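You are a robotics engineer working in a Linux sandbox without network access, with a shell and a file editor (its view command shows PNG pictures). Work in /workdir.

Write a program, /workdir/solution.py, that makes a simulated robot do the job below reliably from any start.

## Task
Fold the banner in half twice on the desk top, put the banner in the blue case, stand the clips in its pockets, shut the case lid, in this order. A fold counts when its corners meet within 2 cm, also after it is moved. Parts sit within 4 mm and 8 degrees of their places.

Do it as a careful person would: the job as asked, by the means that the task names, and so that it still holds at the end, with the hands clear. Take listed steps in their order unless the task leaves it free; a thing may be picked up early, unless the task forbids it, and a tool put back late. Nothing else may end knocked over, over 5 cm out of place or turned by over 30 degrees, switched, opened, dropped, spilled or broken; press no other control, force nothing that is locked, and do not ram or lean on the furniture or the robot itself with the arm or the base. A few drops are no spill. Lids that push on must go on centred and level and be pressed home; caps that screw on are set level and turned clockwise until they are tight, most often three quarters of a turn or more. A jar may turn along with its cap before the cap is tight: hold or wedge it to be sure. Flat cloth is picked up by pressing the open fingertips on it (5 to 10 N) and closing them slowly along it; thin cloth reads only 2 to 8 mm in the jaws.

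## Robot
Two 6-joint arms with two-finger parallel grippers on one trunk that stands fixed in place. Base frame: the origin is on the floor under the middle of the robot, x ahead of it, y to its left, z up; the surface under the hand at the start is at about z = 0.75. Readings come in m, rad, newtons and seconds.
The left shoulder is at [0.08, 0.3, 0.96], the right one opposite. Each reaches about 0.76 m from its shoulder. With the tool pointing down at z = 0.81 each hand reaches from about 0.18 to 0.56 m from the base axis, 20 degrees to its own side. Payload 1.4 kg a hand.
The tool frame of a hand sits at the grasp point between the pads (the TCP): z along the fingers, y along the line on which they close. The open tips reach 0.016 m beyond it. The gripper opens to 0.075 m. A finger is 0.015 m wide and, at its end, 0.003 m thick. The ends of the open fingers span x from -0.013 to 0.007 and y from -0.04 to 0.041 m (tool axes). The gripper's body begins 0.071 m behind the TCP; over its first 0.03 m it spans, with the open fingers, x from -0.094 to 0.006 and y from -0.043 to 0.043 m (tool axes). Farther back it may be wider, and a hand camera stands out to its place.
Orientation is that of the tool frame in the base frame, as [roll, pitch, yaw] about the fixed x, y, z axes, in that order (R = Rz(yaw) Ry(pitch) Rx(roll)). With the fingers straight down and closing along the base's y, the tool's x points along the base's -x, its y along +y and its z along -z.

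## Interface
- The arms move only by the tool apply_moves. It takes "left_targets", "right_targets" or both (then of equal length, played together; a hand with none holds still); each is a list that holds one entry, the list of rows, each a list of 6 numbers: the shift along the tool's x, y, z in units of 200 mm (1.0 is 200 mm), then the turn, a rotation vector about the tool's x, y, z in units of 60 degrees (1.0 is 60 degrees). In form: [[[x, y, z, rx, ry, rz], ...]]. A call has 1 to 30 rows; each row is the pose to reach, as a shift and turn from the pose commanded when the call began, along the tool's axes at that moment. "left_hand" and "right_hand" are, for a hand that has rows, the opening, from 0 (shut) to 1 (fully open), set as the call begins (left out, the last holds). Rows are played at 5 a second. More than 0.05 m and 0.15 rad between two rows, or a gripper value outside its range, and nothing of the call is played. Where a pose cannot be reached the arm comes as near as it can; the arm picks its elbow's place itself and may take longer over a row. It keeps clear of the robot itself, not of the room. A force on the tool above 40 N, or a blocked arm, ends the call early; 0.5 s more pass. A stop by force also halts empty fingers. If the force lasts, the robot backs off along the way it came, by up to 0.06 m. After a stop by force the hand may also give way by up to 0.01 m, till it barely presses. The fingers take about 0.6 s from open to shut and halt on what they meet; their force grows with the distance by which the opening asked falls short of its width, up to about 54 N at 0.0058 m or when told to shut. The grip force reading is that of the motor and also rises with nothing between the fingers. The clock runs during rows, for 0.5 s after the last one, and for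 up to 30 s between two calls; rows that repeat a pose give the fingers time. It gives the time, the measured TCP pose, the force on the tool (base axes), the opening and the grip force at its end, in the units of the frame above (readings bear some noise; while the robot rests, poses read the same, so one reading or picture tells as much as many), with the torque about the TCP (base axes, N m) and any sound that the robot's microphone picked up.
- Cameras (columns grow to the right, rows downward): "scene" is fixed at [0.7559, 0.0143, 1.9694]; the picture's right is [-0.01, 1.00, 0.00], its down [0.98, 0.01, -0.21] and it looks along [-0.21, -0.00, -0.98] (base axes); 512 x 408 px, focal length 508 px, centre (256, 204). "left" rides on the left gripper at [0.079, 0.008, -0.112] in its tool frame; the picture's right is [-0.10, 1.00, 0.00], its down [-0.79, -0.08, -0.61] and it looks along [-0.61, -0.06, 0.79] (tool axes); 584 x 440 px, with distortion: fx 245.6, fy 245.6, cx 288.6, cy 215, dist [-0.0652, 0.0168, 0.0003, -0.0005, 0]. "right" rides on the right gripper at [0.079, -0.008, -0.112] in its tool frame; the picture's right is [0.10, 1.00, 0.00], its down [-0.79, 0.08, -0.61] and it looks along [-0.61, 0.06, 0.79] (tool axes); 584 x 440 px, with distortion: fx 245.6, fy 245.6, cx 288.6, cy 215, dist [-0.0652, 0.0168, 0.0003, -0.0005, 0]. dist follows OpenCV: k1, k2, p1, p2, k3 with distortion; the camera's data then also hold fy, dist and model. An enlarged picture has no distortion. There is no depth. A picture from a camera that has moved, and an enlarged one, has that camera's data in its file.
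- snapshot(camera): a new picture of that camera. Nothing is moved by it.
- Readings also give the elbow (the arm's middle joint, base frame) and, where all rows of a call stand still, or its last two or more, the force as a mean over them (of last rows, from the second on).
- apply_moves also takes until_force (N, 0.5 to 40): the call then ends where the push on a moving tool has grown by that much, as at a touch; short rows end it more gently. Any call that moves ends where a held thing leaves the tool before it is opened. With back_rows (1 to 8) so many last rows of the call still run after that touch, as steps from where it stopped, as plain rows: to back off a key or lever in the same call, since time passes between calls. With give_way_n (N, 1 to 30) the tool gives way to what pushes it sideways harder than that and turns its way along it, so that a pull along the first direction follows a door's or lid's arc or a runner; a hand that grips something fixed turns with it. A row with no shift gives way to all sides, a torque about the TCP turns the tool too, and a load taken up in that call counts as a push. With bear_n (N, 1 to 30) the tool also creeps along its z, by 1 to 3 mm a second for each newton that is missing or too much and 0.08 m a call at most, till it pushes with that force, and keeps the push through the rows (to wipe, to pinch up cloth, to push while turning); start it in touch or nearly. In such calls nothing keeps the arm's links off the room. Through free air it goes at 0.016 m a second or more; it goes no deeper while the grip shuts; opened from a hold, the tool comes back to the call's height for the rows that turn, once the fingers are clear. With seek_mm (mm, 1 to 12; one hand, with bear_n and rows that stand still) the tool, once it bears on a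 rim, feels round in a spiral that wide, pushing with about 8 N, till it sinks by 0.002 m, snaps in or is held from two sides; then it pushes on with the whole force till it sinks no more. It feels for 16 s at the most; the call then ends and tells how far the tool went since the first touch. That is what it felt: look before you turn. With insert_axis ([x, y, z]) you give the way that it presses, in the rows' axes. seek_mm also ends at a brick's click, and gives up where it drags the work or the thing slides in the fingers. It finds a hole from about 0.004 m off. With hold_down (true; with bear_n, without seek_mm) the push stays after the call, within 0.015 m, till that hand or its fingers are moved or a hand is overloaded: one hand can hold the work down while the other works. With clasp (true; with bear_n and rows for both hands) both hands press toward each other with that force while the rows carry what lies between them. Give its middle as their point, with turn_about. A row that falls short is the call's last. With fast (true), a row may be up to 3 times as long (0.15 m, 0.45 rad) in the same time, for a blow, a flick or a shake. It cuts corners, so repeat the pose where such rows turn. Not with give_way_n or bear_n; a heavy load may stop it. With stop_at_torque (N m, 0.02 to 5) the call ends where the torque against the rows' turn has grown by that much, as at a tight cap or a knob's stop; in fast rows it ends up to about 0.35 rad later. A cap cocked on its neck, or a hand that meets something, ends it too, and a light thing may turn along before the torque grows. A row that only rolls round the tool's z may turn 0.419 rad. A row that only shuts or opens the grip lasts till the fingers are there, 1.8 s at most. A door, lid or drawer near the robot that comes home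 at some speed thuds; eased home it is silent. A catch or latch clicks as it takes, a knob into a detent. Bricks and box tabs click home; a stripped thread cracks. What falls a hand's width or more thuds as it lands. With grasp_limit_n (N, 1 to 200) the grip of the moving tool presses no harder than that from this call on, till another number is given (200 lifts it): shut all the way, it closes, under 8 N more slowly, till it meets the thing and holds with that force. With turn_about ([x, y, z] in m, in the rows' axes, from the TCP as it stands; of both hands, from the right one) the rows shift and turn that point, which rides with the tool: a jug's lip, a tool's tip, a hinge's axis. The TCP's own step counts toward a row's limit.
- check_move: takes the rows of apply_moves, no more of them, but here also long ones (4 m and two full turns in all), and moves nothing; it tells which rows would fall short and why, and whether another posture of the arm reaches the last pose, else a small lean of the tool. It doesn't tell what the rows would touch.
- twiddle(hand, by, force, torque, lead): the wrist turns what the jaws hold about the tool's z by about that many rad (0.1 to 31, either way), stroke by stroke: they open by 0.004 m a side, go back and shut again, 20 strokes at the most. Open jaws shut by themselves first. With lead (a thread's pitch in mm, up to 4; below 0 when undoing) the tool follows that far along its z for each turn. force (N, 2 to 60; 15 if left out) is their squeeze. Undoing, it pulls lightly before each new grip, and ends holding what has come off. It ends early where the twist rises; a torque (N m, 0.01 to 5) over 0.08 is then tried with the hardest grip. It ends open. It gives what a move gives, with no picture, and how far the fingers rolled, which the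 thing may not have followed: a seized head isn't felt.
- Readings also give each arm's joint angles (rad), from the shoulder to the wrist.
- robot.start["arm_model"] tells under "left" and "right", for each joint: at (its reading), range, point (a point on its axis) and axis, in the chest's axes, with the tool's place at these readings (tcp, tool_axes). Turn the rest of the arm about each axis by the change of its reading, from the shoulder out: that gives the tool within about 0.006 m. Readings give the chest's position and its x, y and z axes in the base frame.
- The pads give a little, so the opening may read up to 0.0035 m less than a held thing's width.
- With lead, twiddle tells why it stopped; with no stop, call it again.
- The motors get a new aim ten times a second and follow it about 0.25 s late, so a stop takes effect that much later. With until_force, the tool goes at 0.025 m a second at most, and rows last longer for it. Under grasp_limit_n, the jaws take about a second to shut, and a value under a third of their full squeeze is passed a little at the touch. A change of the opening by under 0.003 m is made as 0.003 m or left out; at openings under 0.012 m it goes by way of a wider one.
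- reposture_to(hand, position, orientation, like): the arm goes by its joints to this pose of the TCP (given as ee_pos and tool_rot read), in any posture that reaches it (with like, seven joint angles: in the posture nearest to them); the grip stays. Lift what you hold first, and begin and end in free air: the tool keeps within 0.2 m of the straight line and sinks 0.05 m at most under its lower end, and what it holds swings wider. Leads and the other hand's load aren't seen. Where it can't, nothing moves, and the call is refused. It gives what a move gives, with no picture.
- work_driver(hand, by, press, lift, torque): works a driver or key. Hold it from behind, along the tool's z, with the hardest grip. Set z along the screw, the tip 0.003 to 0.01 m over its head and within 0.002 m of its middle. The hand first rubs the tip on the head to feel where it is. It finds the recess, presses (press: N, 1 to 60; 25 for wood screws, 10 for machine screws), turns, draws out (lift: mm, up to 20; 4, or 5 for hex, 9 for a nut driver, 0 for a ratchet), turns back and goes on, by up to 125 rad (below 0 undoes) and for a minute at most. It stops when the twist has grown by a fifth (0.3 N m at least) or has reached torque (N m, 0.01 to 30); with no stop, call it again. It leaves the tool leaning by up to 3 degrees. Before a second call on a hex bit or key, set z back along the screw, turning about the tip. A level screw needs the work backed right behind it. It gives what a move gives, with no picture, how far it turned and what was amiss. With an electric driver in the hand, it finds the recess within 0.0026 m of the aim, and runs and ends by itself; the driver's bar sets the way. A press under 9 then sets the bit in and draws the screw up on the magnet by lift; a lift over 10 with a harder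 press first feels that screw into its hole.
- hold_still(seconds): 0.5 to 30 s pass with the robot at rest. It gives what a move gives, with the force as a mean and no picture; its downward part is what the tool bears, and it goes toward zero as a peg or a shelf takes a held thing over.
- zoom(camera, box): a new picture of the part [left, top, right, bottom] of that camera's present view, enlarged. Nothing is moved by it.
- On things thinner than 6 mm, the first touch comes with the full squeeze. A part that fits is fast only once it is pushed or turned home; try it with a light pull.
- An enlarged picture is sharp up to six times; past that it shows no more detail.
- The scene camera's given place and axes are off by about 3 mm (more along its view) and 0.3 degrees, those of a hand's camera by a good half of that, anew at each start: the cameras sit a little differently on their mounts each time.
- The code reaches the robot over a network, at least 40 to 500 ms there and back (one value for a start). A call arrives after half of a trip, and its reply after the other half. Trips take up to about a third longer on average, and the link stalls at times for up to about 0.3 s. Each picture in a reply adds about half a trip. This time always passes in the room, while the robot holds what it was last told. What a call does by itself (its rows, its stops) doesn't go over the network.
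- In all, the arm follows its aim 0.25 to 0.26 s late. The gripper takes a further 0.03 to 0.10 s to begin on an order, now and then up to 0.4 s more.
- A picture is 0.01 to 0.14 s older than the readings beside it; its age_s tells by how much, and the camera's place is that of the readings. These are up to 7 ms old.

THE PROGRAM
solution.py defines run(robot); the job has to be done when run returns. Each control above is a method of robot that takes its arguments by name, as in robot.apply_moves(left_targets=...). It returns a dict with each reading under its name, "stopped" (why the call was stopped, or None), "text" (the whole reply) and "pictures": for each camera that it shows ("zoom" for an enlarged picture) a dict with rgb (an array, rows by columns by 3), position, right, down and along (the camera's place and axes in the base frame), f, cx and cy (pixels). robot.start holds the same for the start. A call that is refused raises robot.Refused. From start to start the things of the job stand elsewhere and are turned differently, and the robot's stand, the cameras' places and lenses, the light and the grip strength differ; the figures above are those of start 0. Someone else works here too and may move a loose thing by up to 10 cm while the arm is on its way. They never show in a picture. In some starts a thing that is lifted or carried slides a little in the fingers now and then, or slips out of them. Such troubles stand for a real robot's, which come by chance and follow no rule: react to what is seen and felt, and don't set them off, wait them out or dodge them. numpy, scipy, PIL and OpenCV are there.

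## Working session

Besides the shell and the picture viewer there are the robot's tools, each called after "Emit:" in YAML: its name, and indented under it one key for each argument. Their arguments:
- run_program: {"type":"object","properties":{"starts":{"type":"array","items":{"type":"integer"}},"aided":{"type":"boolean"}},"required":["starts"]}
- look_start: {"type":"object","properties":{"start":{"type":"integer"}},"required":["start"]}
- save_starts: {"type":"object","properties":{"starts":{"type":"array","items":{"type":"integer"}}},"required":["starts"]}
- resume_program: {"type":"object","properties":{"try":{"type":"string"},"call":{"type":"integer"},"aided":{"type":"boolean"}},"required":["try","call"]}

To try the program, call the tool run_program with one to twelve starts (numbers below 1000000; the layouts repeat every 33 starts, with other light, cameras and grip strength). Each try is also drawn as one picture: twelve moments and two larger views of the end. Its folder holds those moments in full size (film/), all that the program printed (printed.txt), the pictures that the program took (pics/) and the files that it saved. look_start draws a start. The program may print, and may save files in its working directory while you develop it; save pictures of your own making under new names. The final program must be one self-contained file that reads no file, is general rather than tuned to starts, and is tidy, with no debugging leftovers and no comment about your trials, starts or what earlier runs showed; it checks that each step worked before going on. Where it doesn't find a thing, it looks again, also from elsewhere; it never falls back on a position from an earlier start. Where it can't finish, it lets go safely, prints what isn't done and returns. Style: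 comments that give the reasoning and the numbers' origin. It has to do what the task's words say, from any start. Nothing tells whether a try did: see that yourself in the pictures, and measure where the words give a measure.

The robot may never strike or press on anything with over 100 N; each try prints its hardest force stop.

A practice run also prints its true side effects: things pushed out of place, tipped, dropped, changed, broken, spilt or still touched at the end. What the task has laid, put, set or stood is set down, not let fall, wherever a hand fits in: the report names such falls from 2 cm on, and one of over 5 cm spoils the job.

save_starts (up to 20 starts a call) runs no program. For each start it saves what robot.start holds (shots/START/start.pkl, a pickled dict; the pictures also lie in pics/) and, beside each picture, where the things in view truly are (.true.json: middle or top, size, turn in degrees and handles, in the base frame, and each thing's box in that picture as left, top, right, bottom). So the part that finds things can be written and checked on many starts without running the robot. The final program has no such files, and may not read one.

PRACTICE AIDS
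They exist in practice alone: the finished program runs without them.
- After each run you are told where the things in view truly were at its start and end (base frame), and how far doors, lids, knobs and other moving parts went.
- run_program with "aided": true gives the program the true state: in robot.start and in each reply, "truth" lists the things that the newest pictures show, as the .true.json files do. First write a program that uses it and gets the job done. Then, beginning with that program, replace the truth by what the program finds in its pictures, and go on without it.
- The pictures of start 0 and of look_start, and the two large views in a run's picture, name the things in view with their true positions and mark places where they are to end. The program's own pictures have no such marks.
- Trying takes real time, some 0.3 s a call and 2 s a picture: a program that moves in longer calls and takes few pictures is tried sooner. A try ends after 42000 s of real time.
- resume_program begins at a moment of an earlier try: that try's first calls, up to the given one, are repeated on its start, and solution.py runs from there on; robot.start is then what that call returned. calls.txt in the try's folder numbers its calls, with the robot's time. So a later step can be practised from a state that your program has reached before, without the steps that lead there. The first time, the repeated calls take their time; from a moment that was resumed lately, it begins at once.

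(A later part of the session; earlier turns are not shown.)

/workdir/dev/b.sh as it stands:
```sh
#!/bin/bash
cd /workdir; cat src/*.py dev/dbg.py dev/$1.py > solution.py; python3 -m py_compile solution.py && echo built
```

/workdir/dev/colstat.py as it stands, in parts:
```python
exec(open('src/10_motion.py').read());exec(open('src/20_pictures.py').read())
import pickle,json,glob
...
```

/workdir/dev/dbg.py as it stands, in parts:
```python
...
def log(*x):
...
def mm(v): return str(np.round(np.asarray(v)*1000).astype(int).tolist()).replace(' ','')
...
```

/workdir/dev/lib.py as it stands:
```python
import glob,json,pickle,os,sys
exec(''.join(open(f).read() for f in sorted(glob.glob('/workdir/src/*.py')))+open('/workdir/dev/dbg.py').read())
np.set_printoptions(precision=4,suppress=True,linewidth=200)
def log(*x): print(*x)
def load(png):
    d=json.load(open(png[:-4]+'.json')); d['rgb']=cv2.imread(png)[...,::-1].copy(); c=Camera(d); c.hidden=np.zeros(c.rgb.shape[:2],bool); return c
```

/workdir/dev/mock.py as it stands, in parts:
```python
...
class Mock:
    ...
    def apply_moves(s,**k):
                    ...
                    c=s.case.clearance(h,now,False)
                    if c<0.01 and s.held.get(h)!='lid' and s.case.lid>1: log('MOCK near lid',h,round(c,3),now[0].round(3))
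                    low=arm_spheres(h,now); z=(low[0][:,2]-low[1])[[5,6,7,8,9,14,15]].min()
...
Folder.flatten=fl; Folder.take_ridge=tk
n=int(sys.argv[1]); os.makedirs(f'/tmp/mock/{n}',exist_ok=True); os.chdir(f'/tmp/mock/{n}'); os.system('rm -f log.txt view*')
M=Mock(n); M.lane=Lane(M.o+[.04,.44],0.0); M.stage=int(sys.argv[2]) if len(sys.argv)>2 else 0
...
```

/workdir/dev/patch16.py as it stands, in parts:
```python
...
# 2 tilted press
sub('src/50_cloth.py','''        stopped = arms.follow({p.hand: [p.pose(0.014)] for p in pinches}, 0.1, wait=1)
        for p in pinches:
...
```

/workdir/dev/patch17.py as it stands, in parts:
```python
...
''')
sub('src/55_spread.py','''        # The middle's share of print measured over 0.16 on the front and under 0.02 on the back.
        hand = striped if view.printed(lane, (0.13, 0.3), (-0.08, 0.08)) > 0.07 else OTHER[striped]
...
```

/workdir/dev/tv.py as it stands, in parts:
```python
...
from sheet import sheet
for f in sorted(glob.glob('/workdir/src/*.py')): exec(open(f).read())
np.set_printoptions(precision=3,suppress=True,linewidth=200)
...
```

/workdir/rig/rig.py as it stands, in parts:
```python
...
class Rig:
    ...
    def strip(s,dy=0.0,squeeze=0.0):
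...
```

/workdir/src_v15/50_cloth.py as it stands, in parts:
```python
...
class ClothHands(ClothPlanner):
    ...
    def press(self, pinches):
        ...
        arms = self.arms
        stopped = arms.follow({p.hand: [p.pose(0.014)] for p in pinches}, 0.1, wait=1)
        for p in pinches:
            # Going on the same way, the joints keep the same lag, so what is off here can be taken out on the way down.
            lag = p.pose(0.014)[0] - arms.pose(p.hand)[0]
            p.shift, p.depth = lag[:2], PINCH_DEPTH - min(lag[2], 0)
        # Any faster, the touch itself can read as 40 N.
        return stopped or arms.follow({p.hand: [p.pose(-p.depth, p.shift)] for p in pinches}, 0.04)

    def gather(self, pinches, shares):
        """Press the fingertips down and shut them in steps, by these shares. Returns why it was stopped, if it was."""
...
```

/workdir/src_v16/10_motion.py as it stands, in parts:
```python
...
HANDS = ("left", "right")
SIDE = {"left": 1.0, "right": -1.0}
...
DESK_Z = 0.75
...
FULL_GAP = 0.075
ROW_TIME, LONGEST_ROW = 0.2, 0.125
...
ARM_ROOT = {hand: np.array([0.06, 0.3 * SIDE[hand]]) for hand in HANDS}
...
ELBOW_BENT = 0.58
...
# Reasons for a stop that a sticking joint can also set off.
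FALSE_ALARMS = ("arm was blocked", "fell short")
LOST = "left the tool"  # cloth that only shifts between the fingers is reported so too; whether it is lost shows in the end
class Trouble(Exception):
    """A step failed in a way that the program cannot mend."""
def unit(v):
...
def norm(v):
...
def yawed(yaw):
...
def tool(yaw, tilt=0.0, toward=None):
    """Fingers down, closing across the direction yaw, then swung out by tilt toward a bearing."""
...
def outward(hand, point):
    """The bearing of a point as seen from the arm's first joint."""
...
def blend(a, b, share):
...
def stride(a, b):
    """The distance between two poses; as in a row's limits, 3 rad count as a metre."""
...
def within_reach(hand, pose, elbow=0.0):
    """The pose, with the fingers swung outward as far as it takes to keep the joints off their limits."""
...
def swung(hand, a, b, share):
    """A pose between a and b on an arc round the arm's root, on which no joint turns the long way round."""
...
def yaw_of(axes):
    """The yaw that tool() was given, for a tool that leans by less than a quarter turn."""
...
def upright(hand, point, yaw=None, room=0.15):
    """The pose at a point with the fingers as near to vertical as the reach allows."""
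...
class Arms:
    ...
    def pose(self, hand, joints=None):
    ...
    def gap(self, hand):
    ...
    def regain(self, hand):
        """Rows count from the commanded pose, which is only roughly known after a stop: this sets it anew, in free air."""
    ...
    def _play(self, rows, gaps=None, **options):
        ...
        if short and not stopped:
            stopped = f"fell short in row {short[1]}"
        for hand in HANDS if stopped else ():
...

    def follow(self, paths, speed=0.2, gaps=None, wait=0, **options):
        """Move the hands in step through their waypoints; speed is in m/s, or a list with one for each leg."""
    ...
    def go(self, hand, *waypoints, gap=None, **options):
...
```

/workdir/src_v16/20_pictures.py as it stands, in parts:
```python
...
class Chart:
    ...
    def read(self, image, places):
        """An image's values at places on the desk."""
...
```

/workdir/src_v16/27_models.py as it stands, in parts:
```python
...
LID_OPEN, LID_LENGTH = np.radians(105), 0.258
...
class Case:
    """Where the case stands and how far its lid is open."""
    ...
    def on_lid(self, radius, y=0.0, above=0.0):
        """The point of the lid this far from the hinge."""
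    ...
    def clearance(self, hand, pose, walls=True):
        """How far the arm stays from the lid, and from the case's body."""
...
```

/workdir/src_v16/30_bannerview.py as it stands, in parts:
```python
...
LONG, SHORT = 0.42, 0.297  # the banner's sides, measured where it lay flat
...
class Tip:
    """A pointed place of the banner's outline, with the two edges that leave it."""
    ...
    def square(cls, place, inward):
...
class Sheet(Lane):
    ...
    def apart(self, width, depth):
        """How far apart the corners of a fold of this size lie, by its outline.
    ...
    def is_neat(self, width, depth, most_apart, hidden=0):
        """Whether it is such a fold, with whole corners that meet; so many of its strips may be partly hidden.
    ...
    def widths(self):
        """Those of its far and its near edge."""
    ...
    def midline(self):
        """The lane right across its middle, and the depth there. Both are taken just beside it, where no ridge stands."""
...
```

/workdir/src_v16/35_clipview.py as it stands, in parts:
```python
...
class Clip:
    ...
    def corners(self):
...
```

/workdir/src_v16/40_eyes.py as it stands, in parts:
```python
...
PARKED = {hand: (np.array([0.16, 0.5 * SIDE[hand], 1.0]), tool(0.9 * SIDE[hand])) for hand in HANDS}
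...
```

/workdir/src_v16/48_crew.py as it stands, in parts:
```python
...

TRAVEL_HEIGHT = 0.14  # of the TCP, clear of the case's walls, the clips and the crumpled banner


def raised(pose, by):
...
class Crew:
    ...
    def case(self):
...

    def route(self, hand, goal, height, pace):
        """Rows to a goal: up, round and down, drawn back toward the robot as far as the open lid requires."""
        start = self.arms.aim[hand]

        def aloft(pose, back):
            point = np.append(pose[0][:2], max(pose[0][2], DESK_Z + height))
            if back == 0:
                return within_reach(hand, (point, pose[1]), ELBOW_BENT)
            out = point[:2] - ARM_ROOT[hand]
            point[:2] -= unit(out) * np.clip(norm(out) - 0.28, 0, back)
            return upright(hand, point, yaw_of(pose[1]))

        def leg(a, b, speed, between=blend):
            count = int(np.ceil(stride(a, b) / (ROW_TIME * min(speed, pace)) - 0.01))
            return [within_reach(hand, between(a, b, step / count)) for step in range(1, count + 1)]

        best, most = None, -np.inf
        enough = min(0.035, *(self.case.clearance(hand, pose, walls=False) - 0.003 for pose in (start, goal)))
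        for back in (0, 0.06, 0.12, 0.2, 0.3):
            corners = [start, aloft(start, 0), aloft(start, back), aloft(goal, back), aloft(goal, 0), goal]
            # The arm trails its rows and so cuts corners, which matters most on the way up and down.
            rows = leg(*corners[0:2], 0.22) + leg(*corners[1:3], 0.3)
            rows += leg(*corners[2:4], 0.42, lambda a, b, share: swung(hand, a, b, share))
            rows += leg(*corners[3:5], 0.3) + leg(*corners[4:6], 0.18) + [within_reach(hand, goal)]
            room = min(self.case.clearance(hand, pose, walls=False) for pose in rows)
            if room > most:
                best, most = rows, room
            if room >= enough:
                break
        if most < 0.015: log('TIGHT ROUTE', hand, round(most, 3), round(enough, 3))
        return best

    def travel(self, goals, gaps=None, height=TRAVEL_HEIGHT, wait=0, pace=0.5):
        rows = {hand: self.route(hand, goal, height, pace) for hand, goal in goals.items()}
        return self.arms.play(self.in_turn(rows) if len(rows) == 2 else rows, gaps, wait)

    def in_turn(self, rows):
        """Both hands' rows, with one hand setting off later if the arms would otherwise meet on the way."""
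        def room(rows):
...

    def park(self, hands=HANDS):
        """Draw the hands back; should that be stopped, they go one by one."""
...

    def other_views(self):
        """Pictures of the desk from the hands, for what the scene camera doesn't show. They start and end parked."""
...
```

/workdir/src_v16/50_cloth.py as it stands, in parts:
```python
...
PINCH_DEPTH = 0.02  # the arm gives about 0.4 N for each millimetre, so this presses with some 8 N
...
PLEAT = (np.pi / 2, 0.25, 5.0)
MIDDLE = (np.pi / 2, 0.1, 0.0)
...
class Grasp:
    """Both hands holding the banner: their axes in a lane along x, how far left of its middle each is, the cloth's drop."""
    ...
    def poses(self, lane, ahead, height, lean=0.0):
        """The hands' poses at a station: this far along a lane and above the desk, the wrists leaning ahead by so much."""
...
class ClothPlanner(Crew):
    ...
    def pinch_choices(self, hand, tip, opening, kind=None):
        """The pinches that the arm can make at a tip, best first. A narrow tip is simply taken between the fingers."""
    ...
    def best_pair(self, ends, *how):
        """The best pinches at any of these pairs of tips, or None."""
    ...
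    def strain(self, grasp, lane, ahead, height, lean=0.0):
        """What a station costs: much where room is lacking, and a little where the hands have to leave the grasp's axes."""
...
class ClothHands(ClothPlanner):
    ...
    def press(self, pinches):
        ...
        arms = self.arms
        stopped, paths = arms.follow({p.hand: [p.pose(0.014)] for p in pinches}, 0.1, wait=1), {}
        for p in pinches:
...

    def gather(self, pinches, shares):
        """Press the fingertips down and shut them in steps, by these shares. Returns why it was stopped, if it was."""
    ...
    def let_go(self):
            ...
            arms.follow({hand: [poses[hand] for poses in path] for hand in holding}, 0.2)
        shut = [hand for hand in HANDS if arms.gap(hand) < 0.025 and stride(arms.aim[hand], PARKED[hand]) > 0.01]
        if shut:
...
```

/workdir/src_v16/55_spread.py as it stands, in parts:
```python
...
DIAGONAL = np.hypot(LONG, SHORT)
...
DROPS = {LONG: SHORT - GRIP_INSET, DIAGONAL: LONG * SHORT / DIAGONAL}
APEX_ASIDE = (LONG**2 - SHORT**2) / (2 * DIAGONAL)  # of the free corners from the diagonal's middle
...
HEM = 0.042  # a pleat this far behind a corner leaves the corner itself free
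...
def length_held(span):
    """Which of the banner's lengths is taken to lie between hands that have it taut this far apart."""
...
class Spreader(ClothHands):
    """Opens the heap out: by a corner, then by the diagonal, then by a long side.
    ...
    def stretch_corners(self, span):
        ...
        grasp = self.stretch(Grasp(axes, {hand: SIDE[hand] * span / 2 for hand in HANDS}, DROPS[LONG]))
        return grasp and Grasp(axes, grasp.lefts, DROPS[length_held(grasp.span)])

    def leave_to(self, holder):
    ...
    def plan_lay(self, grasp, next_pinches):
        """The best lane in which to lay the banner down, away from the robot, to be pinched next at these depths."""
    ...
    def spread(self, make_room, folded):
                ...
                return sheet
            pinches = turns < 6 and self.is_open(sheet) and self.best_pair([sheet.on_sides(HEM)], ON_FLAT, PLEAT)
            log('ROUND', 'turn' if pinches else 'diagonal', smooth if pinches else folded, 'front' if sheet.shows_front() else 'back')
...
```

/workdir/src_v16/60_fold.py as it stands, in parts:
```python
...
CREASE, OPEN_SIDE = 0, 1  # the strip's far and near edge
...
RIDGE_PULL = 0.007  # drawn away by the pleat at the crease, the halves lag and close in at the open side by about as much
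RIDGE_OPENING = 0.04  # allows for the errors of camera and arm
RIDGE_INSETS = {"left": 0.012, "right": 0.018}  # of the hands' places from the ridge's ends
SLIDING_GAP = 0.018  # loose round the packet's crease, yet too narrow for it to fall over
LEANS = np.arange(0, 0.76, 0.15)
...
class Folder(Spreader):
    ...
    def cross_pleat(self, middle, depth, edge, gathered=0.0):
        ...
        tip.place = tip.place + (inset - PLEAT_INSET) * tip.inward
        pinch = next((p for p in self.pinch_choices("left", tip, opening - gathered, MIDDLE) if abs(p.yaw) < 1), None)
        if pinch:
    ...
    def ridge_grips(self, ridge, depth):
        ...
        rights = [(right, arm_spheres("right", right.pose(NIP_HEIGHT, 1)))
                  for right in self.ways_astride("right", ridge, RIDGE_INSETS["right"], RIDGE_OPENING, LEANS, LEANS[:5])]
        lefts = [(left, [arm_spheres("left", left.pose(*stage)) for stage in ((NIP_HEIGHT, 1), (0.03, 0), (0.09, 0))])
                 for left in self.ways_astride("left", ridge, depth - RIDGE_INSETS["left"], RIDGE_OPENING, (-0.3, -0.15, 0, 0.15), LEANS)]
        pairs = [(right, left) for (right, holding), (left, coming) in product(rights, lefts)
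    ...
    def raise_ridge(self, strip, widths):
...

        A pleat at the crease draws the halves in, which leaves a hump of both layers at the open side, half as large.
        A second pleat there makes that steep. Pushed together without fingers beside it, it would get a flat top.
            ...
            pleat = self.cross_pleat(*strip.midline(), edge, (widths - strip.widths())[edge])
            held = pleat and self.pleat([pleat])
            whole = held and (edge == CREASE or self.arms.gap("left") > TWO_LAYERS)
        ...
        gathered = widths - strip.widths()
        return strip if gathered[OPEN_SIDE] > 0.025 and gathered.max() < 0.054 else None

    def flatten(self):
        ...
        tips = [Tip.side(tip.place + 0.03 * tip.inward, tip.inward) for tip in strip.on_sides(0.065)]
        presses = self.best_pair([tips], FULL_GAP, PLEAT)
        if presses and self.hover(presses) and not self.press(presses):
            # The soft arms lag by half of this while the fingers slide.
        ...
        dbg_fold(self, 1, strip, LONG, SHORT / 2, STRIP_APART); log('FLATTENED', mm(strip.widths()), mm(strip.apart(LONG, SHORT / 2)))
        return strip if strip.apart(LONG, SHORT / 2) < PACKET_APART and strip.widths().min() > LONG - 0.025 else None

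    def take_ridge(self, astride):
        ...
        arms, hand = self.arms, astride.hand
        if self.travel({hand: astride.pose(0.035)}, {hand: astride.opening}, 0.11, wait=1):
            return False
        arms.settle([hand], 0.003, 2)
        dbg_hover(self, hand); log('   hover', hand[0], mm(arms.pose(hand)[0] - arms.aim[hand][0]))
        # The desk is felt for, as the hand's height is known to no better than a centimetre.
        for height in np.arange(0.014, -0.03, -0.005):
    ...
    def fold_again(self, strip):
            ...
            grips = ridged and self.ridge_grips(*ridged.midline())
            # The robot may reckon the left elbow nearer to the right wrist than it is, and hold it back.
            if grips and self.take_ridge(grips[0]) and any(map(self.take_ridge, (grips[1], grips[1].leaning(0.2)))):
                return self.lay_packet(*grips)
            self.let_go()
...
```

```bash
cd /workdir; head -12 dev/patch19.py; cat > dev/patch20.py <<'EOF'
def sub(f,a,b):
    p='/workdir/src/'+f; s=open(p).read(); assert s.count(a)==1,(f,a,s.count(a)); open(p,'w').write(s.replace(a,b))
def between(f,a,b,new):
    p='/workdir/src/'+f; s=open(p).read(); i=s.index(a); j=s.index(b,i); open(p,'w').write(s[:i]+new+s[j:])

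between('50_cloth.py','        stopped, paths = arms.follow({p.hand: [p.pose(0.014)]','    def gather(', '''        stopped = arms.follow({p.hand: [p.pose(0.014)] for p in pinches}, 0.1, wait=1)
        for p in pinches:
            # Going on the same way, the joints keep the same lag, so what is off here can be taken out on the way down.
            lag = p.pose(0.014)[0] - arms.pose(p.hand)[0]
            p.shift, p.depth = lag[:2], PINCH_DEPTH - min(lag[2], 0)
        # Any faster, the touch itself can read as 40 N.
        return stopped or arms.follow({p.hand: [p.pose(-p.depth, p.shift)] for p in pinches}, 0.04)

''')

sub('48_crew.py','''crumpled banner
''','''crumpled banner
LID_ROOM = 0.035  # kept from the open lid: the arm's model and the lid's place are each good to about a centimetre
''')
between('48_crew.py','    def route(','    def travel(', '''    def route(self, hand, goal, height, pace):
        """Rows to a goal: up, round and down, swung aside and drawn back toward the robot as far as the open lid requires."""
        start, root = self.arms.aim[hand], np.append(ARM_ROOT[hand], 0)

        def room(pose):
            return self.case.clearance(hand, pose, walls=False)

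        def corners_over(pose, swing, back):
            point, axes = within_reach(hand, (np.append(pose[0][:2], max(pose[0][2], DESK_Z + height)), pose[1]), ELBOW_BENT)
            if room((point, axes)) < 2 * LID_ROOM:
                aside = yawed(np.copysign(swing, outward(hand, point) - outward(hand, self.case.on_lid(LID_LENGTH / 2))))
                point, axes = root + aside @ (point - root), aside @ axes
            out = (point - root) * [1, 1, 0]
            drawn = upright(hand, point - unit(out) * np.clip(norm(out) - 0.28, 0, back), yaw_of(axes)) if back else (point, axes)
            return (point, axes), drawn

        def leg(a, b, speed, between=blend):
            # The arm trails its rows and so cuts corners, which matters most beside the lid and on the way up and down.
            speed = min(speed, pace, 0.12 if min(room(a), room(b)) < LID_ROOM else speed)
            count = int(np.ceil(stride(a, b) / (ROW_TIME * speed) - 0.01))
            return [within_reach(hand, between(a, b, step / count)) for step in range(1, count + 1)]

        best, least = None, np.inf
        for swing, back in product((0, 0.1, 0.2), (0, 0.06, 0.12, 0.2, 0.3)):
            (up, leaving), (down, coming) = (corners_over(pose, swing, back) for pose in (start, goal))
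            rows = leg(start, up, 0.22) + leg(up, leaving, 0.3) + leg(leaving, coming, 0.42, lambda *where: swung(hand, *where))
            rows += leg(coming, down, 0.3) + leg(down, goal, 0.18) + [within_reach(hand, goal)]
            lacks = np.maximum([LID_ROOM - room(pose) for pose in rows], 0)
            if not lacks.any():
                return rows
            # One row more weighs as much as a row that lacks 4 mm.
            cost = lacks @ lacks + 0.004**2 * len(rows)
            if cost < least:
                best, least = rows, cost
        log('TIGHT ROUTE', hand, mm([room(pose) for pose in [start] + best]))
        return best

''')
between('48_crew.py','    def park(','    def other_views(', '''    def make_way(self):
        """The left hand steps aside: once the robot reckons the arms too near each other, it refuses even to lift them."""
        point, axes = self.arms.aim["left"]
        self.arms.go("left", within_reach("left", (point + [0, 0.05, 0.01], axes)), speed=0.1)

    def park(self, hands=HANDS):
        """Draw the hands back; should that be stopped, they go one by one. A sticking joint may leave a hand a little off."""
        def is_away(hand, by):
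            return stride(self.arms.aim[hand], PARKED[hand]) > by

        for group in [hands] + [[hand] for hand in 4 * tuple(hands)]:
            away = {hand: PARKED[hand] for hand in group if is_away(hand, 0.01 if group is hands else 0.04)}
            if away and FELL_SHORT in (self.travel(away) or "") and "left" in hands and is_away("left", 0.1):
                self.make_way()
        for hand in hands:
            if is_away(hand, 0.04):
                raise Trouble(f"the {hand} arm is blocked")
            self.arms.regain(hand)

''')
sub('10_motion.py','''FALSE_ALARMS = ("arm was blocked", "fell short")''','''FELL_SHORT = "fell short"
FALSE_ALARMS = ("arm was blocked", FELL_SHORT)''')
sub('10_motion.py','''f"fell short in row {short[1]}"''','''f"{FELL_SHORT} in row {short[1]}"''')
sub('50_cloth.py','stride(arms.aim[hand], PARKED[hand]) > 0.01]','stride(arms.aim[hand], PARKED[hand]) > 0.04]')

sub('55_spread.py','pinches = turns < 6 and self.is_open','pinches = (turns < 6 or smooth and turns < 9) and self.is_open')
EOF
python3 dev/patch20.py; python3 dev/rt1.py
```

```text
def sub(f,a,b):
    s=open(f).read(); assert s.count(a)==1,(f,a,s.count(a)); open(f,'w').write(s.replace(a,b))
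sub('src/60_fold.py','''            if held:
                self.release({"left": np.zeros(2)}, 0.04)
''','''            if held and edge == CREASE:
                point, axes = self.arms.aim["left"]
                self.arms.go("left", (point + np.append(RIDGE_PULL * strip.ahead, 0), axes), speed=0.05, despite=(LOST,))
            if held:
                self.release({"left": np.zeros(2)}, 0.04)
''')
sub('src/60_fold.py','''RIDGE_OPENING = 0.04''','''RIDGE_PULL = 0.007  # drawn away by the pleat at the crease, the halves lag and close in at the open side by about as much
RIDGE_OPENING = 0.04''')
yaw -0.3 down [ 0.5535 -0.0535  0.7774] tilt 0.28 clear 0.005 strain 7.8
TIGHT ROUTE right [-1,11,24,40,56,74,92,82,86,103,119,67,75,115,190,267,344,344,344]
 start -0.001 [10, 24, 39, 56, 73, 91, 81, 86, 103, 118, 66, 74, 114, 189, 267, 344, 343, 343]
  ['[559,-37,838]', '[549,-21,848]', '[539,-5,859]', '[529,11,869]', '[519,27,880]', '[509,43,890]', '[470,12,890]', '[430,-18,890]', '[390,-48,890]', '[350,-79,890]', '[380,-180,908]', '[377,-279,927]', '[347,-367,945]', '[295,-435,963]', '[230,-480,982]', '[160,-500,1000]', '[160,-500,1000]', '[160,-500,1000]']
yaw 0.0 down [ 0.553  -0.0537  0.7772] tilt 0.32 clear 0.014 strain 3.9
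TIGHT ROUTE right [11,22,35,50,66,83,101,88,88,100,123,67,73,112,190,267,344,344,344]
 start 0.011 [22, 34, 49, 66, 83, 101, 87, 87, 100, 122, 66, 73, 111, 189, 266, 344, 343, 343]
  ['[558,-38,838]', '[548,-22,848]', '[538,-6,859]', '[529,10,869]', '[519,26,880]', '[509,42,890]', '[469,12,890]', '[429,-18,890]', '[390,-49,890]', '[350,-79,890]', '[379,-180,908]', '[377,-279,927]', '[346,-366,945]', '[295,-435,963]', '[230,-480,982]', '[160,-500,1000]', '[160,-500,1000]', '[160,-500,1000]']
yaw 0.3 down [ 0.553  -0.0537  0.7772] tilt 0.32 clear 0.027 strain 1.4
TIGHT ROUTE right [23,32,40,51,63,47,49,67,96,58,72,115,195,270,344,344,344]
 start 0.023 [31, 39, 50, 62, 47, 48, 67, 95, 57, 71, 115, 195, 269, 344, 343, 343]
  ['[561,-41,843]', '[554,-29,859]', '[548,-17,874]', '[541,-4,890]', '[498,-30,890]', '[456,-57,890]', '[413,-83,890]', '[371,-109,890]', '[388,-207,908]', '[378,-300,927]', '[343,-381,945]', '[290,-442,963]', '[227,-482,982]', '[160,-500,1000]', '[160,-500,1000]', '[160,-500,1000]']
yaw 0.7 down [ 0.553  -0.0537  0.7772] tilt 0.32 clear 0.039 strain 0.7
 start 0.039 [60, 82, 66, 62, 74, 96, 64, 66, 92, 142, 215, 279, 344, 343, 343]
  ['[554,-29,859]', '[541,-4,890]', '[498,-30,890]', '[456,-57,890]', '[413,-83,890]', '[371,-109,890]', '[388,-193,906]', '[383,-275,921]', '[360,-348,937]', '[322,-410,953]', '[273,-456,969]', '[217,-486,984]', '[160,-500,1000]', '[160,-500,1000]', '[160,-500,1000]']
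yaw 1.1 down [ 0.5535 -0.0535  0.7774] tilt 0.28 clear 0.012 strain 4.7
TIGHT ROUTE right [15,25,36,48,60,87,78,87,108,80,70,77,97,133,190,244,294,344,344,344]
 start 0.015 [25, 36, 48, 60, 86, 77, 87, 108, 80, 69, 76, 97, 132, 190, 243, 293, 344, 343, 343]
  ['[562,-41,843]', '[555,-29,859]', '[548,-16,874]', '[541,-4,890]', '[499,-30,890]', '[456,-56,890]', '[414,-83,890]', '[371,-109,890]', '[386,-175,902]', '[388,-239,914]', '[378,-300,927]', '[357,-356,939]', '[327,-404,951]', '[290,-443,963]', '[249,-472,976]', '[204,-491,988]', '[160,-500,1000]', '[160,-500,1000]', '[160,-500,1000]']
```

```bash
cd /workdir; cat > dev/patch21.py <<'EOF'
exec(open('/workdir/dev/patch20.py').read().split("between('50")[0])
between('48_crew.py','        def corners_over(','        def leg(','''        def lifted(pose, least):
            return within_reach(hand, (np.append(pose[0][:2], max(pose[0][2], DESK_Z + least)), pose[1]), ELBOW_BENT)

        def corners_over(pose, swing, back):
            """Where the hand is free of what lies on the desk, where it is aloft, and where it has drawn back."""
            point, axes = lifted(pose, height)
            if swing and room((point, axes)) < 2 * LID_ROOM:
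                aside = yawed(np.copysign(swing, outward(hand, point) - outward(hand, self.case.on_lid(LID_LENGTH / 2))))
                pose, point, axes = lifted(pose, 0.06), root + aside @ (point - root), aside @ axes
            out = (point - root) * [1, 1, 0]
            drawn = upright(hand, point - unit(out) * np.clip(norm(out) - 0.28, 0, back), yaw_of(axes)) if back else (point, axes)
            return pose, (point, axes), drawn

''')
sub('48_crew.py','''        def leg(a, b, speed, between=blend):
''','''        def leg(a, b, speed, round_root):
''')
sub('48_crew.py','''            return [within_reach(hand, between(a, b, step / count)) for step in range(1, count + 1)]''',
'''            shares = np.arange(1, count + 1) / max(count, 1)
            return [within_reach(hand, swung(hand, a, b, share) if round_root else blend(a, b, share)) for share in shares]''')
between('48_crew.py','            (up, leaving), (down, coming)','            lacks = np.maximum','''            corners = [start, *corners_over(start, swing, back), *corners_over(goal, swing, back)[::-1], goal]
            legs = zip(corners, corners[1:], (0.22, 0.22, 0.3, 0.42, 0.3, 0.18, 0.18), np.arange(7) == 3)
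            rows = [row for part in legs for row in leg(*part)] + [within_reach(hand, goal)]
''')
EOF
python3 dev/patch21.py; python3 dev/rt1.py | grep -v "\['"; cat > dev/rt2.py <<'EOF'
exec(open('/workdir/dev/lib.py').read())
def log(*x): pass
class A: pass
for cy,cx in [(-.515,.435),(-.465,.485),(-.315,.435),(-.265,.385),(-.265,.435),(-.265,.485),(-.215,.435),(-.215,.485),(-.165,.385),(-.165,.435),(-.115,.435)]:
  a=A(); e=A(); e.case=e.first_case=Case(cx,cy,0); c=Stower(a,e)
  for span,drop,nxt in ((.48,DROPS[DIAGONAL],[]),(.385,DROPS[LONG],[HEM])):
    out=[]
    for yr in (-.3,0.,.3,.6,.9,1.1):
        g=Grasp({'left':tool(-.4),'right':tool(yr)},{h:SIDE[h]*span/2 for h in HANDS},drop)
        lane=c.plan_lay(g,nxt); P=g.poses(lane,g.drop,.012)['right']
        out.append(f"{yr}: {mm(lane.origin)} c{1000*e.case.clearance('right',P,False):.0f} s{c.strain(g,lane,g.drop,.012):.1f}")
    print(cy,cx,span,' | '.join(out))
EOF
time python3 dev/rt2.py
```

```text
yaw -0.3 down [ 0.5535 -0.0535  0.7774] tilt 0.28 clear 0.005 strain 7.8
TIGHT ROUTE right [-1,11,24,40,56,74,92,82,86,103,119,67,75,115,190,267,344,344,344]
 start -0.001 [10, 24, 39, 56, 73, 91, 81, 86, 103, 118, 66, 74, 114, 189, 267, 344, 343, 343]
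yaw 0.0 down [ 0.553  -0.0537  0.7772] tilt 0.32 clear 0.014 strain 3.9
TIGHT ROUTE right [11,22,35,50,66,83,101,88,88,100,123,67,73,112,190,267,344,344,344]
 start 0.011 [22, 34, 49, 66, 83, 101, 87, 87, 100, 122, 66, 73, 111, 189, 266, 344, 343, 343]
yaw 0.3 down [ 0.553  -0.0537  0.7772] tilt 0.32 clear 0.027 strain 1.4
TIGHT ROUTE right [23,32,40,51,63,47,49,67,96,58,72,115,195,270,344,344,344]
 start 0.023 [31, 39, 50, 62, 47, 48, 67, 95, 57, 71, 115, 195, 269, 344, 343, 343]
yaw 0.7 down [ 0.553  -0.0537  0.7772] tilt 0.32 clear 0.039 strain 0.7
 start 0.039 [60, 82, 66, 62, 74, 96, 64, 66, 92, 142, 215, 279, 344, 343, 343]
yaw 1.1 down [ 0.5535 -0.0535  0.7774] tilt 0.28 clear 0.012 strain 4.7
TIGHT ROUTE right [15,25,36,48,60,87,78,87,108,80,70,77,97,133,190,244,294,344,344,344]
 start 0.015 [25, 36, 48, 60, 86, 77, 87, 108, 80, 69, 76, 97, 132, 190, 243, 293, 344, 343, 343]
-0.515 0.435 0.48 -0.3: [295,-62] c6 s6.7 | 0.0: [345,-62] c20 s2.7 | 0.3: [320,-62] c30 s0.4 | 0.6: [295,-62] c44 s0.1 | 0.9: [295,-62] c57 s0.1 | 1.1: [295,-62] c59 s0.1
-0.515 0.435 0.385 -0.3: [295,-32] c80 s0.6 | 0.0: [295,-32] c91 s0.6 | 0.3: [295,-32] c105 s0.6 | 0.6: [295,-32] c121 s0.6 | 0.9: [295,-32] c98 s0.5 | 1.1: [295,-32] c84 s0.5
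-0.465 0.485 0.48 -0.3: [345,-12] c12 s4.8 | 0.0: [345,-12] c17 s3.3 | 0.3: [345,-12] c28 s1.2 | 0.6: [345,-12] c42 s0.7 | 0.9: [345,-12] c56 s0.6 | 1.1: [345,-12] c64 s0.6
-0.465 0.485 0.385 -0.3: [345,-12] c47 s1.1 | 0.0: [345,18] c85 s1.1 | 0.3: [345,18] c98 s1.1 | 0.6: [345,-12] c86 s1.1 | 0.9: [345,18] c106 s1.1 | 1.1: [345,-12] c72 s1.1
-0.315 0.435 0.48 -0.3: [295,138] c6 s6.8 | 0.0: [295,138] c11 s4.9 | 0.3: [295,138] c23 s1.7 | 0.6: [295,138] c38 s0.3 | 0.9: [295,138] c54 s0.3 | 1.1: [295,138] c62 s0.3
-0.315 0.435 0.385 -0.3: [295,138] c40 s0.7 | 0.0: [295,138] c49 s0.8 | 0.3: [295,108] c35 s0.7 | 0.6: [295,108] c50 s0.7 | 0.9: [295,108] c66 s0.7 | 1.1: [295,108] c50 s0.7
-0.265 0.385 0.48 -0.3: [315,188] c4 s8.0 | 0.0: [315,188] c14 s4.2 | 0.3: [315,188] c26 s1.5 | 0.6: [265,188] c38 s0.2 | 0.9: [265,188] c53 s0.2 | 1.1: [265,188] c49 s0.2
-0.265 0.385 0.385 -0.3: [265,188] c39 s0.5 | 0.0: [265,188] c49 s0.6 | 0.3: [265,158] c38 s0.5 | 0.6: [265,158] c53 s0.5 | 0.9: [265,158] c43 s0.5 | 1.1: [265,188] c44 s0.6
-0.265 0.435 0.48 -0.3: [295,188] c5 s7.3 | 0.0: [295,188] c9 s5.9 | 0.3: [295,188] c19 s2.5 | 0.6: [295,188] c34 s0.4 | 0.9: [295,188] c50 s0.4 | 1.1: [295,188] c59 s0.4
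-0.265 0.435 0.385 -0.3: [295,188] c36 s0.8 | 0.0: [295,188] c43 s0.9 | 0.3: [295,188] c56 s0.9 | 0.6: [295,158] c44 s0.8 | 0.9: [295,158] c60 s0.8 | 1.1: [295,158] c52 s0.8
-0.265 0.485 0.48 -0.3: [345,188] c11 s5.5 | 0.0: [345,188] c11 s5.6 | 0.3: [345,188] c19 s3.3 | 0.6: [345,188] c31 s1.0 | 0.9: [345,188] c47 s1.0 | 1.1: [345,188] c57 s1.0
-0.265 0.485 0.385 -0.3: [345,188] c31 s1.4 | 0.0: [345,188] c38 s1.5 | 0.3: [345,188] c49 s1.5 | 0.6: [345,158] c37 s1.4 | 0.9: [345,158] c54 s1.4 | 1.1: [345,158] c62 s1.4
-0.215 0.435 0.48 -0.3: [295,238] c5 s7.6 | 0.0: [295,238] c6 s7.2 | 0.3: [295,238] c15 s3.9 | 0.6: [295,238] c28 s1.1 | 0.9: [295,238] c44 s0.7 | 1.1: [295,238] c56 s0.7
-0.215 0.435 0.385 -0.3: [295,268] c56 s1.1 | 0.0: [295,238] c36 s1.1 | 0.3: [295,238] c48 s1.1 | 0.6: [295,208] c36 s1.0 | 0.9: [295,208] c53 s1.0 | 1.1: [295,208] c55 s1.0
-0.215 0.485 0.48 -0.3: [345,238] c11 s5.7 | 0.0: [345,238] c10 s6.1 | 0.3: [345,238] c16 s4.1 | 0.6: [345,238] c27 s1.8 | 0.9: [345,238] c42 s1.2 | 1.1: [345,238] c53 s1.1
-0.215 0.485 0.385 -0.3: [345,268] c51 s1.7 | 0.0: [345,238] c32 s1.6 | 0.3: [345,238] c43 s1.6 | 0.6: [345,238] c55 s1.7 | 0.9: [345,238] c72 s1.8 | 1.1: [345,268] c75 s1.8
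-0.165 0.385 0.48 -0.3: [265,288] c-10 s13.5 | 0.0: [265,288] c-2 s10.4 | 0.3: [265,288] c9 s6.1 | 0.6: [265,288] c24 s1.9 | 0.9: [265,288] c39 s0.7 | 1.1: [265,288] c49 s0.7
-0.165 0.385 0.385 -0.3: [265,318] c44 s1.1 | 0.0: [265,288] c34 s1.0 | 0.3: [265,288] c43 s1.1 | 0.6: [265,258] c34 s0.9 | 0.9: [265,258] c45 s0.9 | 1.1: [265,258] c33 s0.9
-0.165 0.435 0.48 -0.3: [295,288] c4 s8.1 | 0.0: [295,288] c4 s8.4 | 0.3: [295,288] c11 s5.6 | 0.6: [295,288] c22 s2.5 | 0.9: [295,288] c39 s0.9 | 1.1: [295,288] c49 s0.9
-0.165 0.435 0.385 -0.3: [295,318] c47 s1.5 | 0.0: [295,288] c30 s1.3 | 0.3: [295,288] c39 s1.4 | 0.6: [295,288] c53 s1.4 | 0.9: [295,318] c83 s1.6 | 1.1: [295,228] c30 s1.1
-0.115 0.435 0.48 -0.3: [295,338] c4 s8.4 | 0.0: [295,338] c2 s9.5 | 0.3: [295,338] c6 s7.6 | 0.6: [295,338] c17 s6.0 | 0.9: [295,338] c31 s3.3 | 1.1: [295,338] c43 s1.6
-0.115 0.435 0.385 -0.3: [295,368] c35 s1.9 | 0.0: [295,368] c46 s1.9 | 0.3: [295,338] c31 s1.6 | 0.6: [295,338] c42 s1.7 | 0.9: [295,368] c79 s3.8 | 1.1: [295,368] c66 s3.2
real	0m22.797s
user	0m22.939s
sys	0m0.052s
```

```bash
cd /workdir; cat > dev/patch22.py <<'EOF'
exec(open('/workdir/dev/patch20.py').read().split("between('50")[0])
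sub('55_spread.py','''        return grasp and Grasp(axes, grasp.lefts, DROPS[length_held(grasp.span)])
''','''        if grasp and length_held(grasp.span) == DIAGONAL:
            # So far apart, the right hand comes down beside the lid; turned like this, its body leaves that 3 cm of room.
            axes["right"] = tool(max(yaw_of(axes["right"]), 0.9))
        return grasp and Grasp(axes, grasp.lefts, DROPS[length_held(grasp.span)])
''')
sub('60_fold.py','''RIDGE_OPENING = 0.04  # allows for the errors of camera and arm
''','''STEEP = 0.024  # with less gathered at the open side, the hump there is so broad that the fingers would stand on its flanks
# The openings allow for the errors of camera and arm; the right fingers also have to clear the ridge's wider foot.
RIDGE_OPENINGS = {"left": 0.04, "right": 0.052}
''')
sub('60_fold.py','RIDGE_INSETS["right"], RIDGE_OPENING, LEANS','RIDGE_INSETS["right"], RIDGE_OPENINGS["right"], LEANS')
sub('60_fold.py','RIDGE_INSETS["left"], RIDGE_OPENING, (','RIDGE_INSETS["left"], RIDGE_OPENINGS["left"], (')
sub('60_fold.py','''self.pinch_choices("left", tip, opening - gathered, MIDDLE)''','''self.pinch_choices("left", tip, max(opening - gathered, 0.038), MIDDLE)''')
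between('60_fold.py','        A pleat at the crease draws','            held = pleat and','''        A pleat at the crease draws the halves in, which leaves a hump of both layers at the open side; it is taken twice if
        that is too low. A pleat there then makes the hump steep. Pushed together without fingers beside it, it would get a flat top.
        """
        for edge in (CREASE, CREASE, OPEN_SIDE):
            gathered = widths - strip.widths()
            if edge == CREASE and gathered[OPEN_SIDE] > STEEP:
                continue
            pleat = self.cross_pleat(*strip.midline(), edge, gathered[edge])
''')
sub('60_fold.py','gathered[OPEN_SIDE] > 0.025 and gathered.max() < 0.054','gathered[OPEN_SIDE] > STEEP and gathered.max() < 0.05')
sub('60_fold.py','''        presses = self.best_pair([tips], FULL_GAP, PLEAT)
''','''        presses = strip.widths().min() < LONG - 0.014 and self.best_pair([tips], FULL_GAP, PLEAT)
''')
sub('60_fold.py','''strip if strip.apart(LONG, SHORT / 2) < PACKET_APART and strip.widths()''','''strip if strip.is_neat(LONG, SHORT / 2, PACKET_APART) and strip.widths()''')
sub('60_fold.py','''        if self.travel({hand: astride.pose(0.035)}, {hand: astride.opening}, 0.11, wait=1):
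            return False
''','''        if self.travel({hand: astride.pose(0.035)}, {hand: astride.opening}, 0.11, wait=1):
            if hand == "left":
                self.make_way()
            return False
''')
between('60_fold.py','            # The robot may reckon the left elbow','                return self.lay_packet','''            # A grip on both layers read 2.4 mm or more.
            taken = grips and self.take_ridge(grips[0]) and self.arms.gap("right") > 0.0023
            # The robot may reckon the left elbow nearer to the right wrist than it is, and hold it back.
            if taken and any(map(self.take_ridge, (grips[1], grips[1].leaning(0.2)))):
''')
EOF
python3 dev/patch22.py; sed -n 140,182p src/60_fold.py; grep -h -E "keel rid1" runs/05[13]_start*/log.txt | sed 's/.*seen//' | tr '\n' ' '
```

```text
    def ease_of_folding_again(self, lane):
        """What it costs to raise a ridge and to take it, where the strip comes to lie within a centimetre of a lane."""
        costs = []
        for off in (-0.01, 0.01):
            middle = Lane(lane.origin + off, 0.0)
            pleats = [self.cross_pleat(middle, SHORT / 2, edge) for edge in CROSS_PLEATS]
            grips = all(pleats) and self.ridge_grips(middle, SHORT / 2)
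            costs.append(pinching_cost(grips and (*pleats, *grips)))
        return np.mean(costs)

    def raise_ridge(self, strip, widths):
        """Raise a ridge of both layers right across a strip that had these widths. Returns the strip as it is then, or None.

        A pleat at the crease draws the halves in, which leaves a hump of both layers at the open side; it is taken twice if
        that is too low. A pleat there then makes the hump steep. Pushed together without fingers beside it, it would get a flat top.
        """
        for edge in (CREASE, CREASE, OPEN_SIDE):
            gathered = widths - strip.widths()
            if edge == CREASE and gathered[OPEN_SIDE] > STEEP:
                continue
            pleat = self.cross_pleat(*strip.midline(), edge, gathered[edge])
            held = pleat and self.pleat([pleat])
            whole = held and (edge == CREASE or self.arms.gap("left") > TWO_LAYERS)
            if held and edge == CREASE:
                point, axes = self.arms.aim["left"]
                self.arms.go("left", (point + np.append(RIDGE_PULL * strip.ahead, 0), axes), speed=0.05, despite=(LOST,))
            if held:
                self.release({"left": np.zeros(2)}, 0.04)
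            self.let_go()
            strip = whole and self.measure()
            dbg_ridge(self, edge, strip, widths)
            if not strip:
                return None
        # The outline shows whether the lower layer has come along, and whether the ridge is a double one.
        gathered = widths - strip.widths()
        return strip if gathered[OPEN_SIDE] > STEEP and gathered.max() < 0.05 else None

    def flatten(self):
        """Draw a ridge out again by sliding the strip's ends apart. Returns the strip if its corners still meet, else None."""
        strip = self.measure()
        tips = [Tip.side(tip.place + 0.03 * tip.inward, tip.inward) for tip in strip.on_sides(0.065)]
        presses = strip.widths().min() < LONG - 0.014 and self.best_pair([tips], FULL_GAP, PLEAT)
        if presses and self.hover(presses) and not self.press(presses):
 [40,36]  [42,32]  [46,24]  [48,31]  [40,36]  [42,34]  [35,41]  [52,37]  [31,36]  [38,22]  [40,37]  [39,37]  [29,51]  [26,42]  [34,38]  [28,36]  [34,38]  [34,38]  [39,42]  [27,41]  [34,37]  [28,38]  [34,42]  [22,35] 
```

```bash
cd /workdir; sed -i 's/^STEEP = 0.024 /STEEP = 0.025 /' src/60_fold.py; sed -i "s/if c<0.01 and s.held/if c<0.024 and s.held/" dev/mock.py; cat >> /tmp/ins.txt <<'EOF'
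EOF
python3 - <<'EOF'
p='/workdir/dev/mock.py'; s=open(p).read()
s=s.replace("n=int(sys.argv[1]);","""if os.environ.get('TAKER'): Spreader.upper_corner=lambda s,lane:('left',Tip.square(lane.point(0.015,APEX_ASIDE),lane.ahead))
n=int(sys.argv[1]);""")
open(p,'w').write(s)
EOF
dev/b.sh e26; (for n in 2 13 16 22; do echo "== $n"; TAKER=1 CLOTH=1 python3 dev/mock.py $n 2>&1 | grep -E "MOCK|TIGHT|Trace|Error|FOLD|Stopped|banner is|RIDGE" | cut -c1-170; done) > /tmp/m1.txt & (for n in 24 0 4 15; do echo "== $n"; TAKER=1 CLOTH=1 python3 dev/mock.py $n 2>&1 | grep -E "MOCK|TIGHT|Trace|Error|FOLD|Stopped|banner is|RIDGE" | cut -c1-170; done) > /tmp/m2.txt; wait; cat /tmp/m1.txt /tmp/m2.txt
```

```text
built
== 2
The banner is folded and in the case, the clips stand in the pockets, and the lid is shut.
[108.2|11] MOCK stage 2 lane [55,446] 0.0
[146.4|13] MOCK stage 3 lane [55,423] 0.0
[182.2|15] MOCK stage 3 lane [55,453] 0.0
[215.7|21] MOCK near lid right 0.02 [ 0.5   -0.035  0.78 ]
[216.6|21] MOCK near lid right 0.024 [ 0.5   -0.035  0.793]
[222.0|21] FOLD1 true 0 True top-bottom l,r ['[0,0,0]', '[0,0,0]'] [[1,-210,4],[1,-210,4],[1,210,4],[1,210,4]]
[287.3|23] MOCK low right 0.749
[288.2|23] MOCK low right 0.744
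[289.1|23] MOCK low right 0.748
[304.7|23] MOCK low left 0.749
[308.5|23] MOCK low left 0.75
[309.4|23] MOCK low left 0.744
[309.4|23] MOCK low left 0.744
[350.6|29]    FOLD2 150 tail -1 0 [[0,-74,4],[0,-74,4],[0,-74,4],[0,-74,4]]
[368.9|30] FOLD3 true 0 True [[202,-74,4],[202,-74,4],[202,-74,4],[202,-74,4]]
== 13
The banner is folded and in the case, the clips stand in the pockets, and the lid is shut.
[109.4|12] MOCK stage 2 lane [35,446] 0.0
[146.8|14] MOCK stage 3 lane [35,453] 0.0
[178.6|18] MOCK near lid right 0.022 [0.531 0.056 0.78 ]
[183.7|18] MOCK stage 3 lane [35,363] 0.0
[183.7|18] MOCK near lid right 0.018 [0.54  0.056 0.78 ]
[184.6|18] MOCK near lid right 0.014 [0.549 0.055 0.781]
[185.5|18] MOCK near lid right 0.015 [0.551 0.056 0.796]
[185.5|18] MOCK near lid right 0.016 [0.55  0.056 0.812]
[185.5|18] MOCK near lid right 0.018 [0.549 0.055 0.826]
[222.8|24] FOLD1 true 0 True top-bottom l,r ['[0,0,0]', '[0,0,0]'] [[0,-210,4],[0,-210,4],[0,210,4],[0,210,4]]
[286.6|26] MOCK low right 0.749
[293.1|26] MOCK low right 0.749
[293.1|26] MOCK low right 0.749
[348.4|31]    FOLD2 150 tail -1 0 [[0,-74,4],[0,-74,4],[0,-74,4],[0,-74,4]]
[366.3|32] FOLD3 true 0 True [[201,-73,4],[201,-73,4],[201,-73,4],[201,-73,4]]
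== 16
The banner is folded and in the case, the clips stand in the pockets, and the lid is shut.
[108.4|11] MOCK stage 2 lane [35,476] 0.0
[148.4|15] MOCK stage 3 lane [35,483] 0.0
[183.2|20] MOCK stage 3 lane [35,483] 0.0
[219.6|27] FOLD1 true 0 True top-bottom l,r ['[0,0,0]', '[0,0,0]'] [[1,-210,4],[1,-210,4],[0,210,4],[0,210,4]]
[284.3|28] MOCK low right 0.745
[300.3|28] MOCK low left 0.746
[301.2|28] MOCK low left 0.741
[302.1|28] MOCK low left 0.744
[303.0|28] MOCK low left 0.747
[303.9|28] MOCK low left 0.742
[305.0|28] MOCK low left 0.735
[305.0|28] MOCK low left 0.735
[306.1|33] MOCK low left 0.743
[341.7|34]    FOLD2 149 tail -1 0 [[0,-74,4],[0,-74,4],[0,-74,4],[0,-74,4]]
[361.1|35] FOLD3 true 0 True [[199,-78,4],[199,-78,4],[199,-78,4],[199,-78,4]]
== 22
The banner is folded and in the case, the clips stand in the pockets, and the lid is shut.
[108.2|10] MOCK stage 2 lane [35,446] 0.0
[146.0|12] MOCK stage 3 lane [35,453] 0.0
[181.2|18] MOCK stage 3 lane [35,393] 0.0
[218.7|25] FOLD1 true 0 True top-bottom l,r ['[0,0,0]', '[0,0,0]'] [[0,-210,4],[0,-210,4],[0,210,4],[0,210,4]]
[281.4|27] MOCK low right 0.749
[282.3|27] MOCK low right 0.744
[283.2|27] MOCK low right 0.748
[284.1|27] MOCK low right 0.75
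[285.0|27] MOCK low right 0.75
[286.1|27] MOCK low right 0.75
[287.0|27] MOCK low right 0.75
[287.0|27] MOCK low right 0.75
[342.1|31]    FOLD2 149 tail -1 0 [[0,-74,4],[0,-74,4],[0,-74,4],[0,-74,4]]
[360.2|32] FOLD3 true 0 True [[202,-76,4],[202,-76,4],[202,-76,4],[202,-76,4]]
== 24
The banner is folded and in the case, the clips stand in the pockets, and the lid is shut.
[107.6|10] MOCK stage 2 lane [55,446] 0.0
[145.2|12] MOCK stage 3 lane [55,453] 0.0
[181.9|15] MOCK stage 3 lane [55,423] 0.0
[182.8|15] MOCK near lid right 0.017 [0.518 0.068 0.784]
[183.7|15] MOCK near lid right 0.021 [0.518 0.068 0.797]
[214.7|22] MOCK near lid right 0.02 [0.491 0.003 0.779]
[215.8|22] MOCK near lid right 0.013 [0.5   0.002 0.78 ]
[216.7|22] MOCK near lid right 0.017 [0.5   0.002 0.794]
[216.7|22] MOCK near lid right 0.023 [0.5   0.002 0.81 ]
[222.5|23] FOLD1 true 0 True top-bottom l,r ['[0,0,0]', '[0,0,0]'] [[-1,-210,4],[-1,-210,4],[2,210,4],[2,210,4]]
[285.6|26] MOCK low right 0.749
[286.5|26] MOCK low right 0.744
[287.4|26] MOCK low right 0.747
[288.3|26] MOCK low right 0.75
[289.2|26] MOCK low right 0.75
[290.3|26] MOCK low right 0.75
[291.2|26] MOCK low right 0.75
[291.2|26] MOCK low right 0.75
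[302.1|26] MOCK low left 0.749
[303.0|26] MOCK low left 0.744
[303.9|26] MOCK low left 0.749
[305.7|26] MOCK low left 0.745
[306.8|26] MOCK low left 0.738
[306.8|26] MOCK low left 0.738
[307.9|30] MOCK low left 0.746
[348.0|31]    FOLD2 150 tail -1 0 [[0,-74,4],[0,-74,4],[0,-74,4],[0,-74,4]]
[365.7|33] FOLD3 true 0 True [[202,-74,4],[202,-74,4],[202,-74,4],[202,-74,4]]
== 0
The banner is folded and in the case, the clips stand in the pockets, and the lid is shut.
[108.4|12] MOCK stage 2 lane [35,446] 0.0
[148.2|16] MOCK stage 3 lane [35,423] 0.0
[183.6|21] MOCK stage 3 lane [35,453] 0.0
[221.0|29] FOLD1 true 0 True top-bottom l,r ['[0,0,0]', '[0,0,0]'] [[0,-210,4],[0,-210,4],[2,210,4],[2,210,4]]
[286.3|30] MOCK low right 0.749
[287.2|30] MOCK low right 0.744
[288.1|30] MOCK low right 0.748
[349.5|37]    FOLD2 149 tail -1 0 [[0,-74,4],[0,-74,4],[0,-74,4],[0,-74,4]]
[368.6|39] FOLD3 true 0 True [[201,-74,4],[201,-74,4],[201,-74,4],[201,-74,4]]
== 4
The banner is folded and in the case, the clips stand in the pockets, and the lid is shut.
[108.2|10] MOCK stage 2 lane [35,446] 0.0
[147.4|14] MOCK stage 3 lane [35,483] 0.0
[182.2|19] MOCK stage 3 lane [35,453] 0.0
[218.2|27] FOLD1 true 0 True top-bottom l,r ['[0,0,0]', '[0,0,0]'] [[0,-211,4],[0,-211,4],[0,209,4],[0,209,4]]
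[299.4|29] MOCK low left 0.746
[303.2|29] MOCK low left 0.747
[304.1|29] MOCK low left 0.741
[304.1|29] MOCK low left 0.741
[343.0|37]    FOLD2 150 tail -1 0 [[0,-74,4],[0,-74,4],[0,-74,4],[0,-74,4]]
[363.5|39] FOLD3 true 0 True [[201,-74,4],[201,-74,4],[201,-74,4],[201,-74,4]]
== 15
The banner is folded and in the case, the clips stand in the pockets, and the lid is shut.
[108.4|11] MOCK stage 2 lane [35,446] 0.0
[145.8|13] MOCK stage 3 lane [35,453] 0.0
[181.2|16] MOCK stage 3 lane [35,363] 0.0
[182.1|16] MOCK near lid right 0.024 [0.55  0.008 0.782]
[220.5|22] FOLD1 true 0 True top-bottom l,r ['[0,0,0]', '[0,0,0]'] [[0,-210,4],[0,-210,4],[0,210,4],[0,210,4]]
[283.2|24] MOCK low right 0.749
[284.1|24] MOCK low right 0.744
[285.0|24] MOCK low right 0.747
[285.9|24] MOCK low right 0.75
[286.8|24] MOCK low right 0.75
[287.9|24] MOCK low right 0.75
[288.8|24] MOCK low right 0.75
[288.8|24] MOCK low right 0.75
[299.7|24] MOCK low left 0.749
[300.6|24] MOCK low left 0.744
[301.5|24] MOCK low left 0.749
[303.3|24] MOCK low left 0.745
[304.4|24] MOCK low left 0.738
[304.4|24] MOCK low left 0.738
[305.5|26] MOCK low left 0.746
[344.4|27]    FOLD2 150 tail -1 0 [[0,-74,4],[0,-74,4],[0,-74,4],[0,-74,4]]
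[362.3|29] FOLD3 true 0 True [[203,-75,4],[203,-75,4],[203,-75,4],[203,-75,4]]
```

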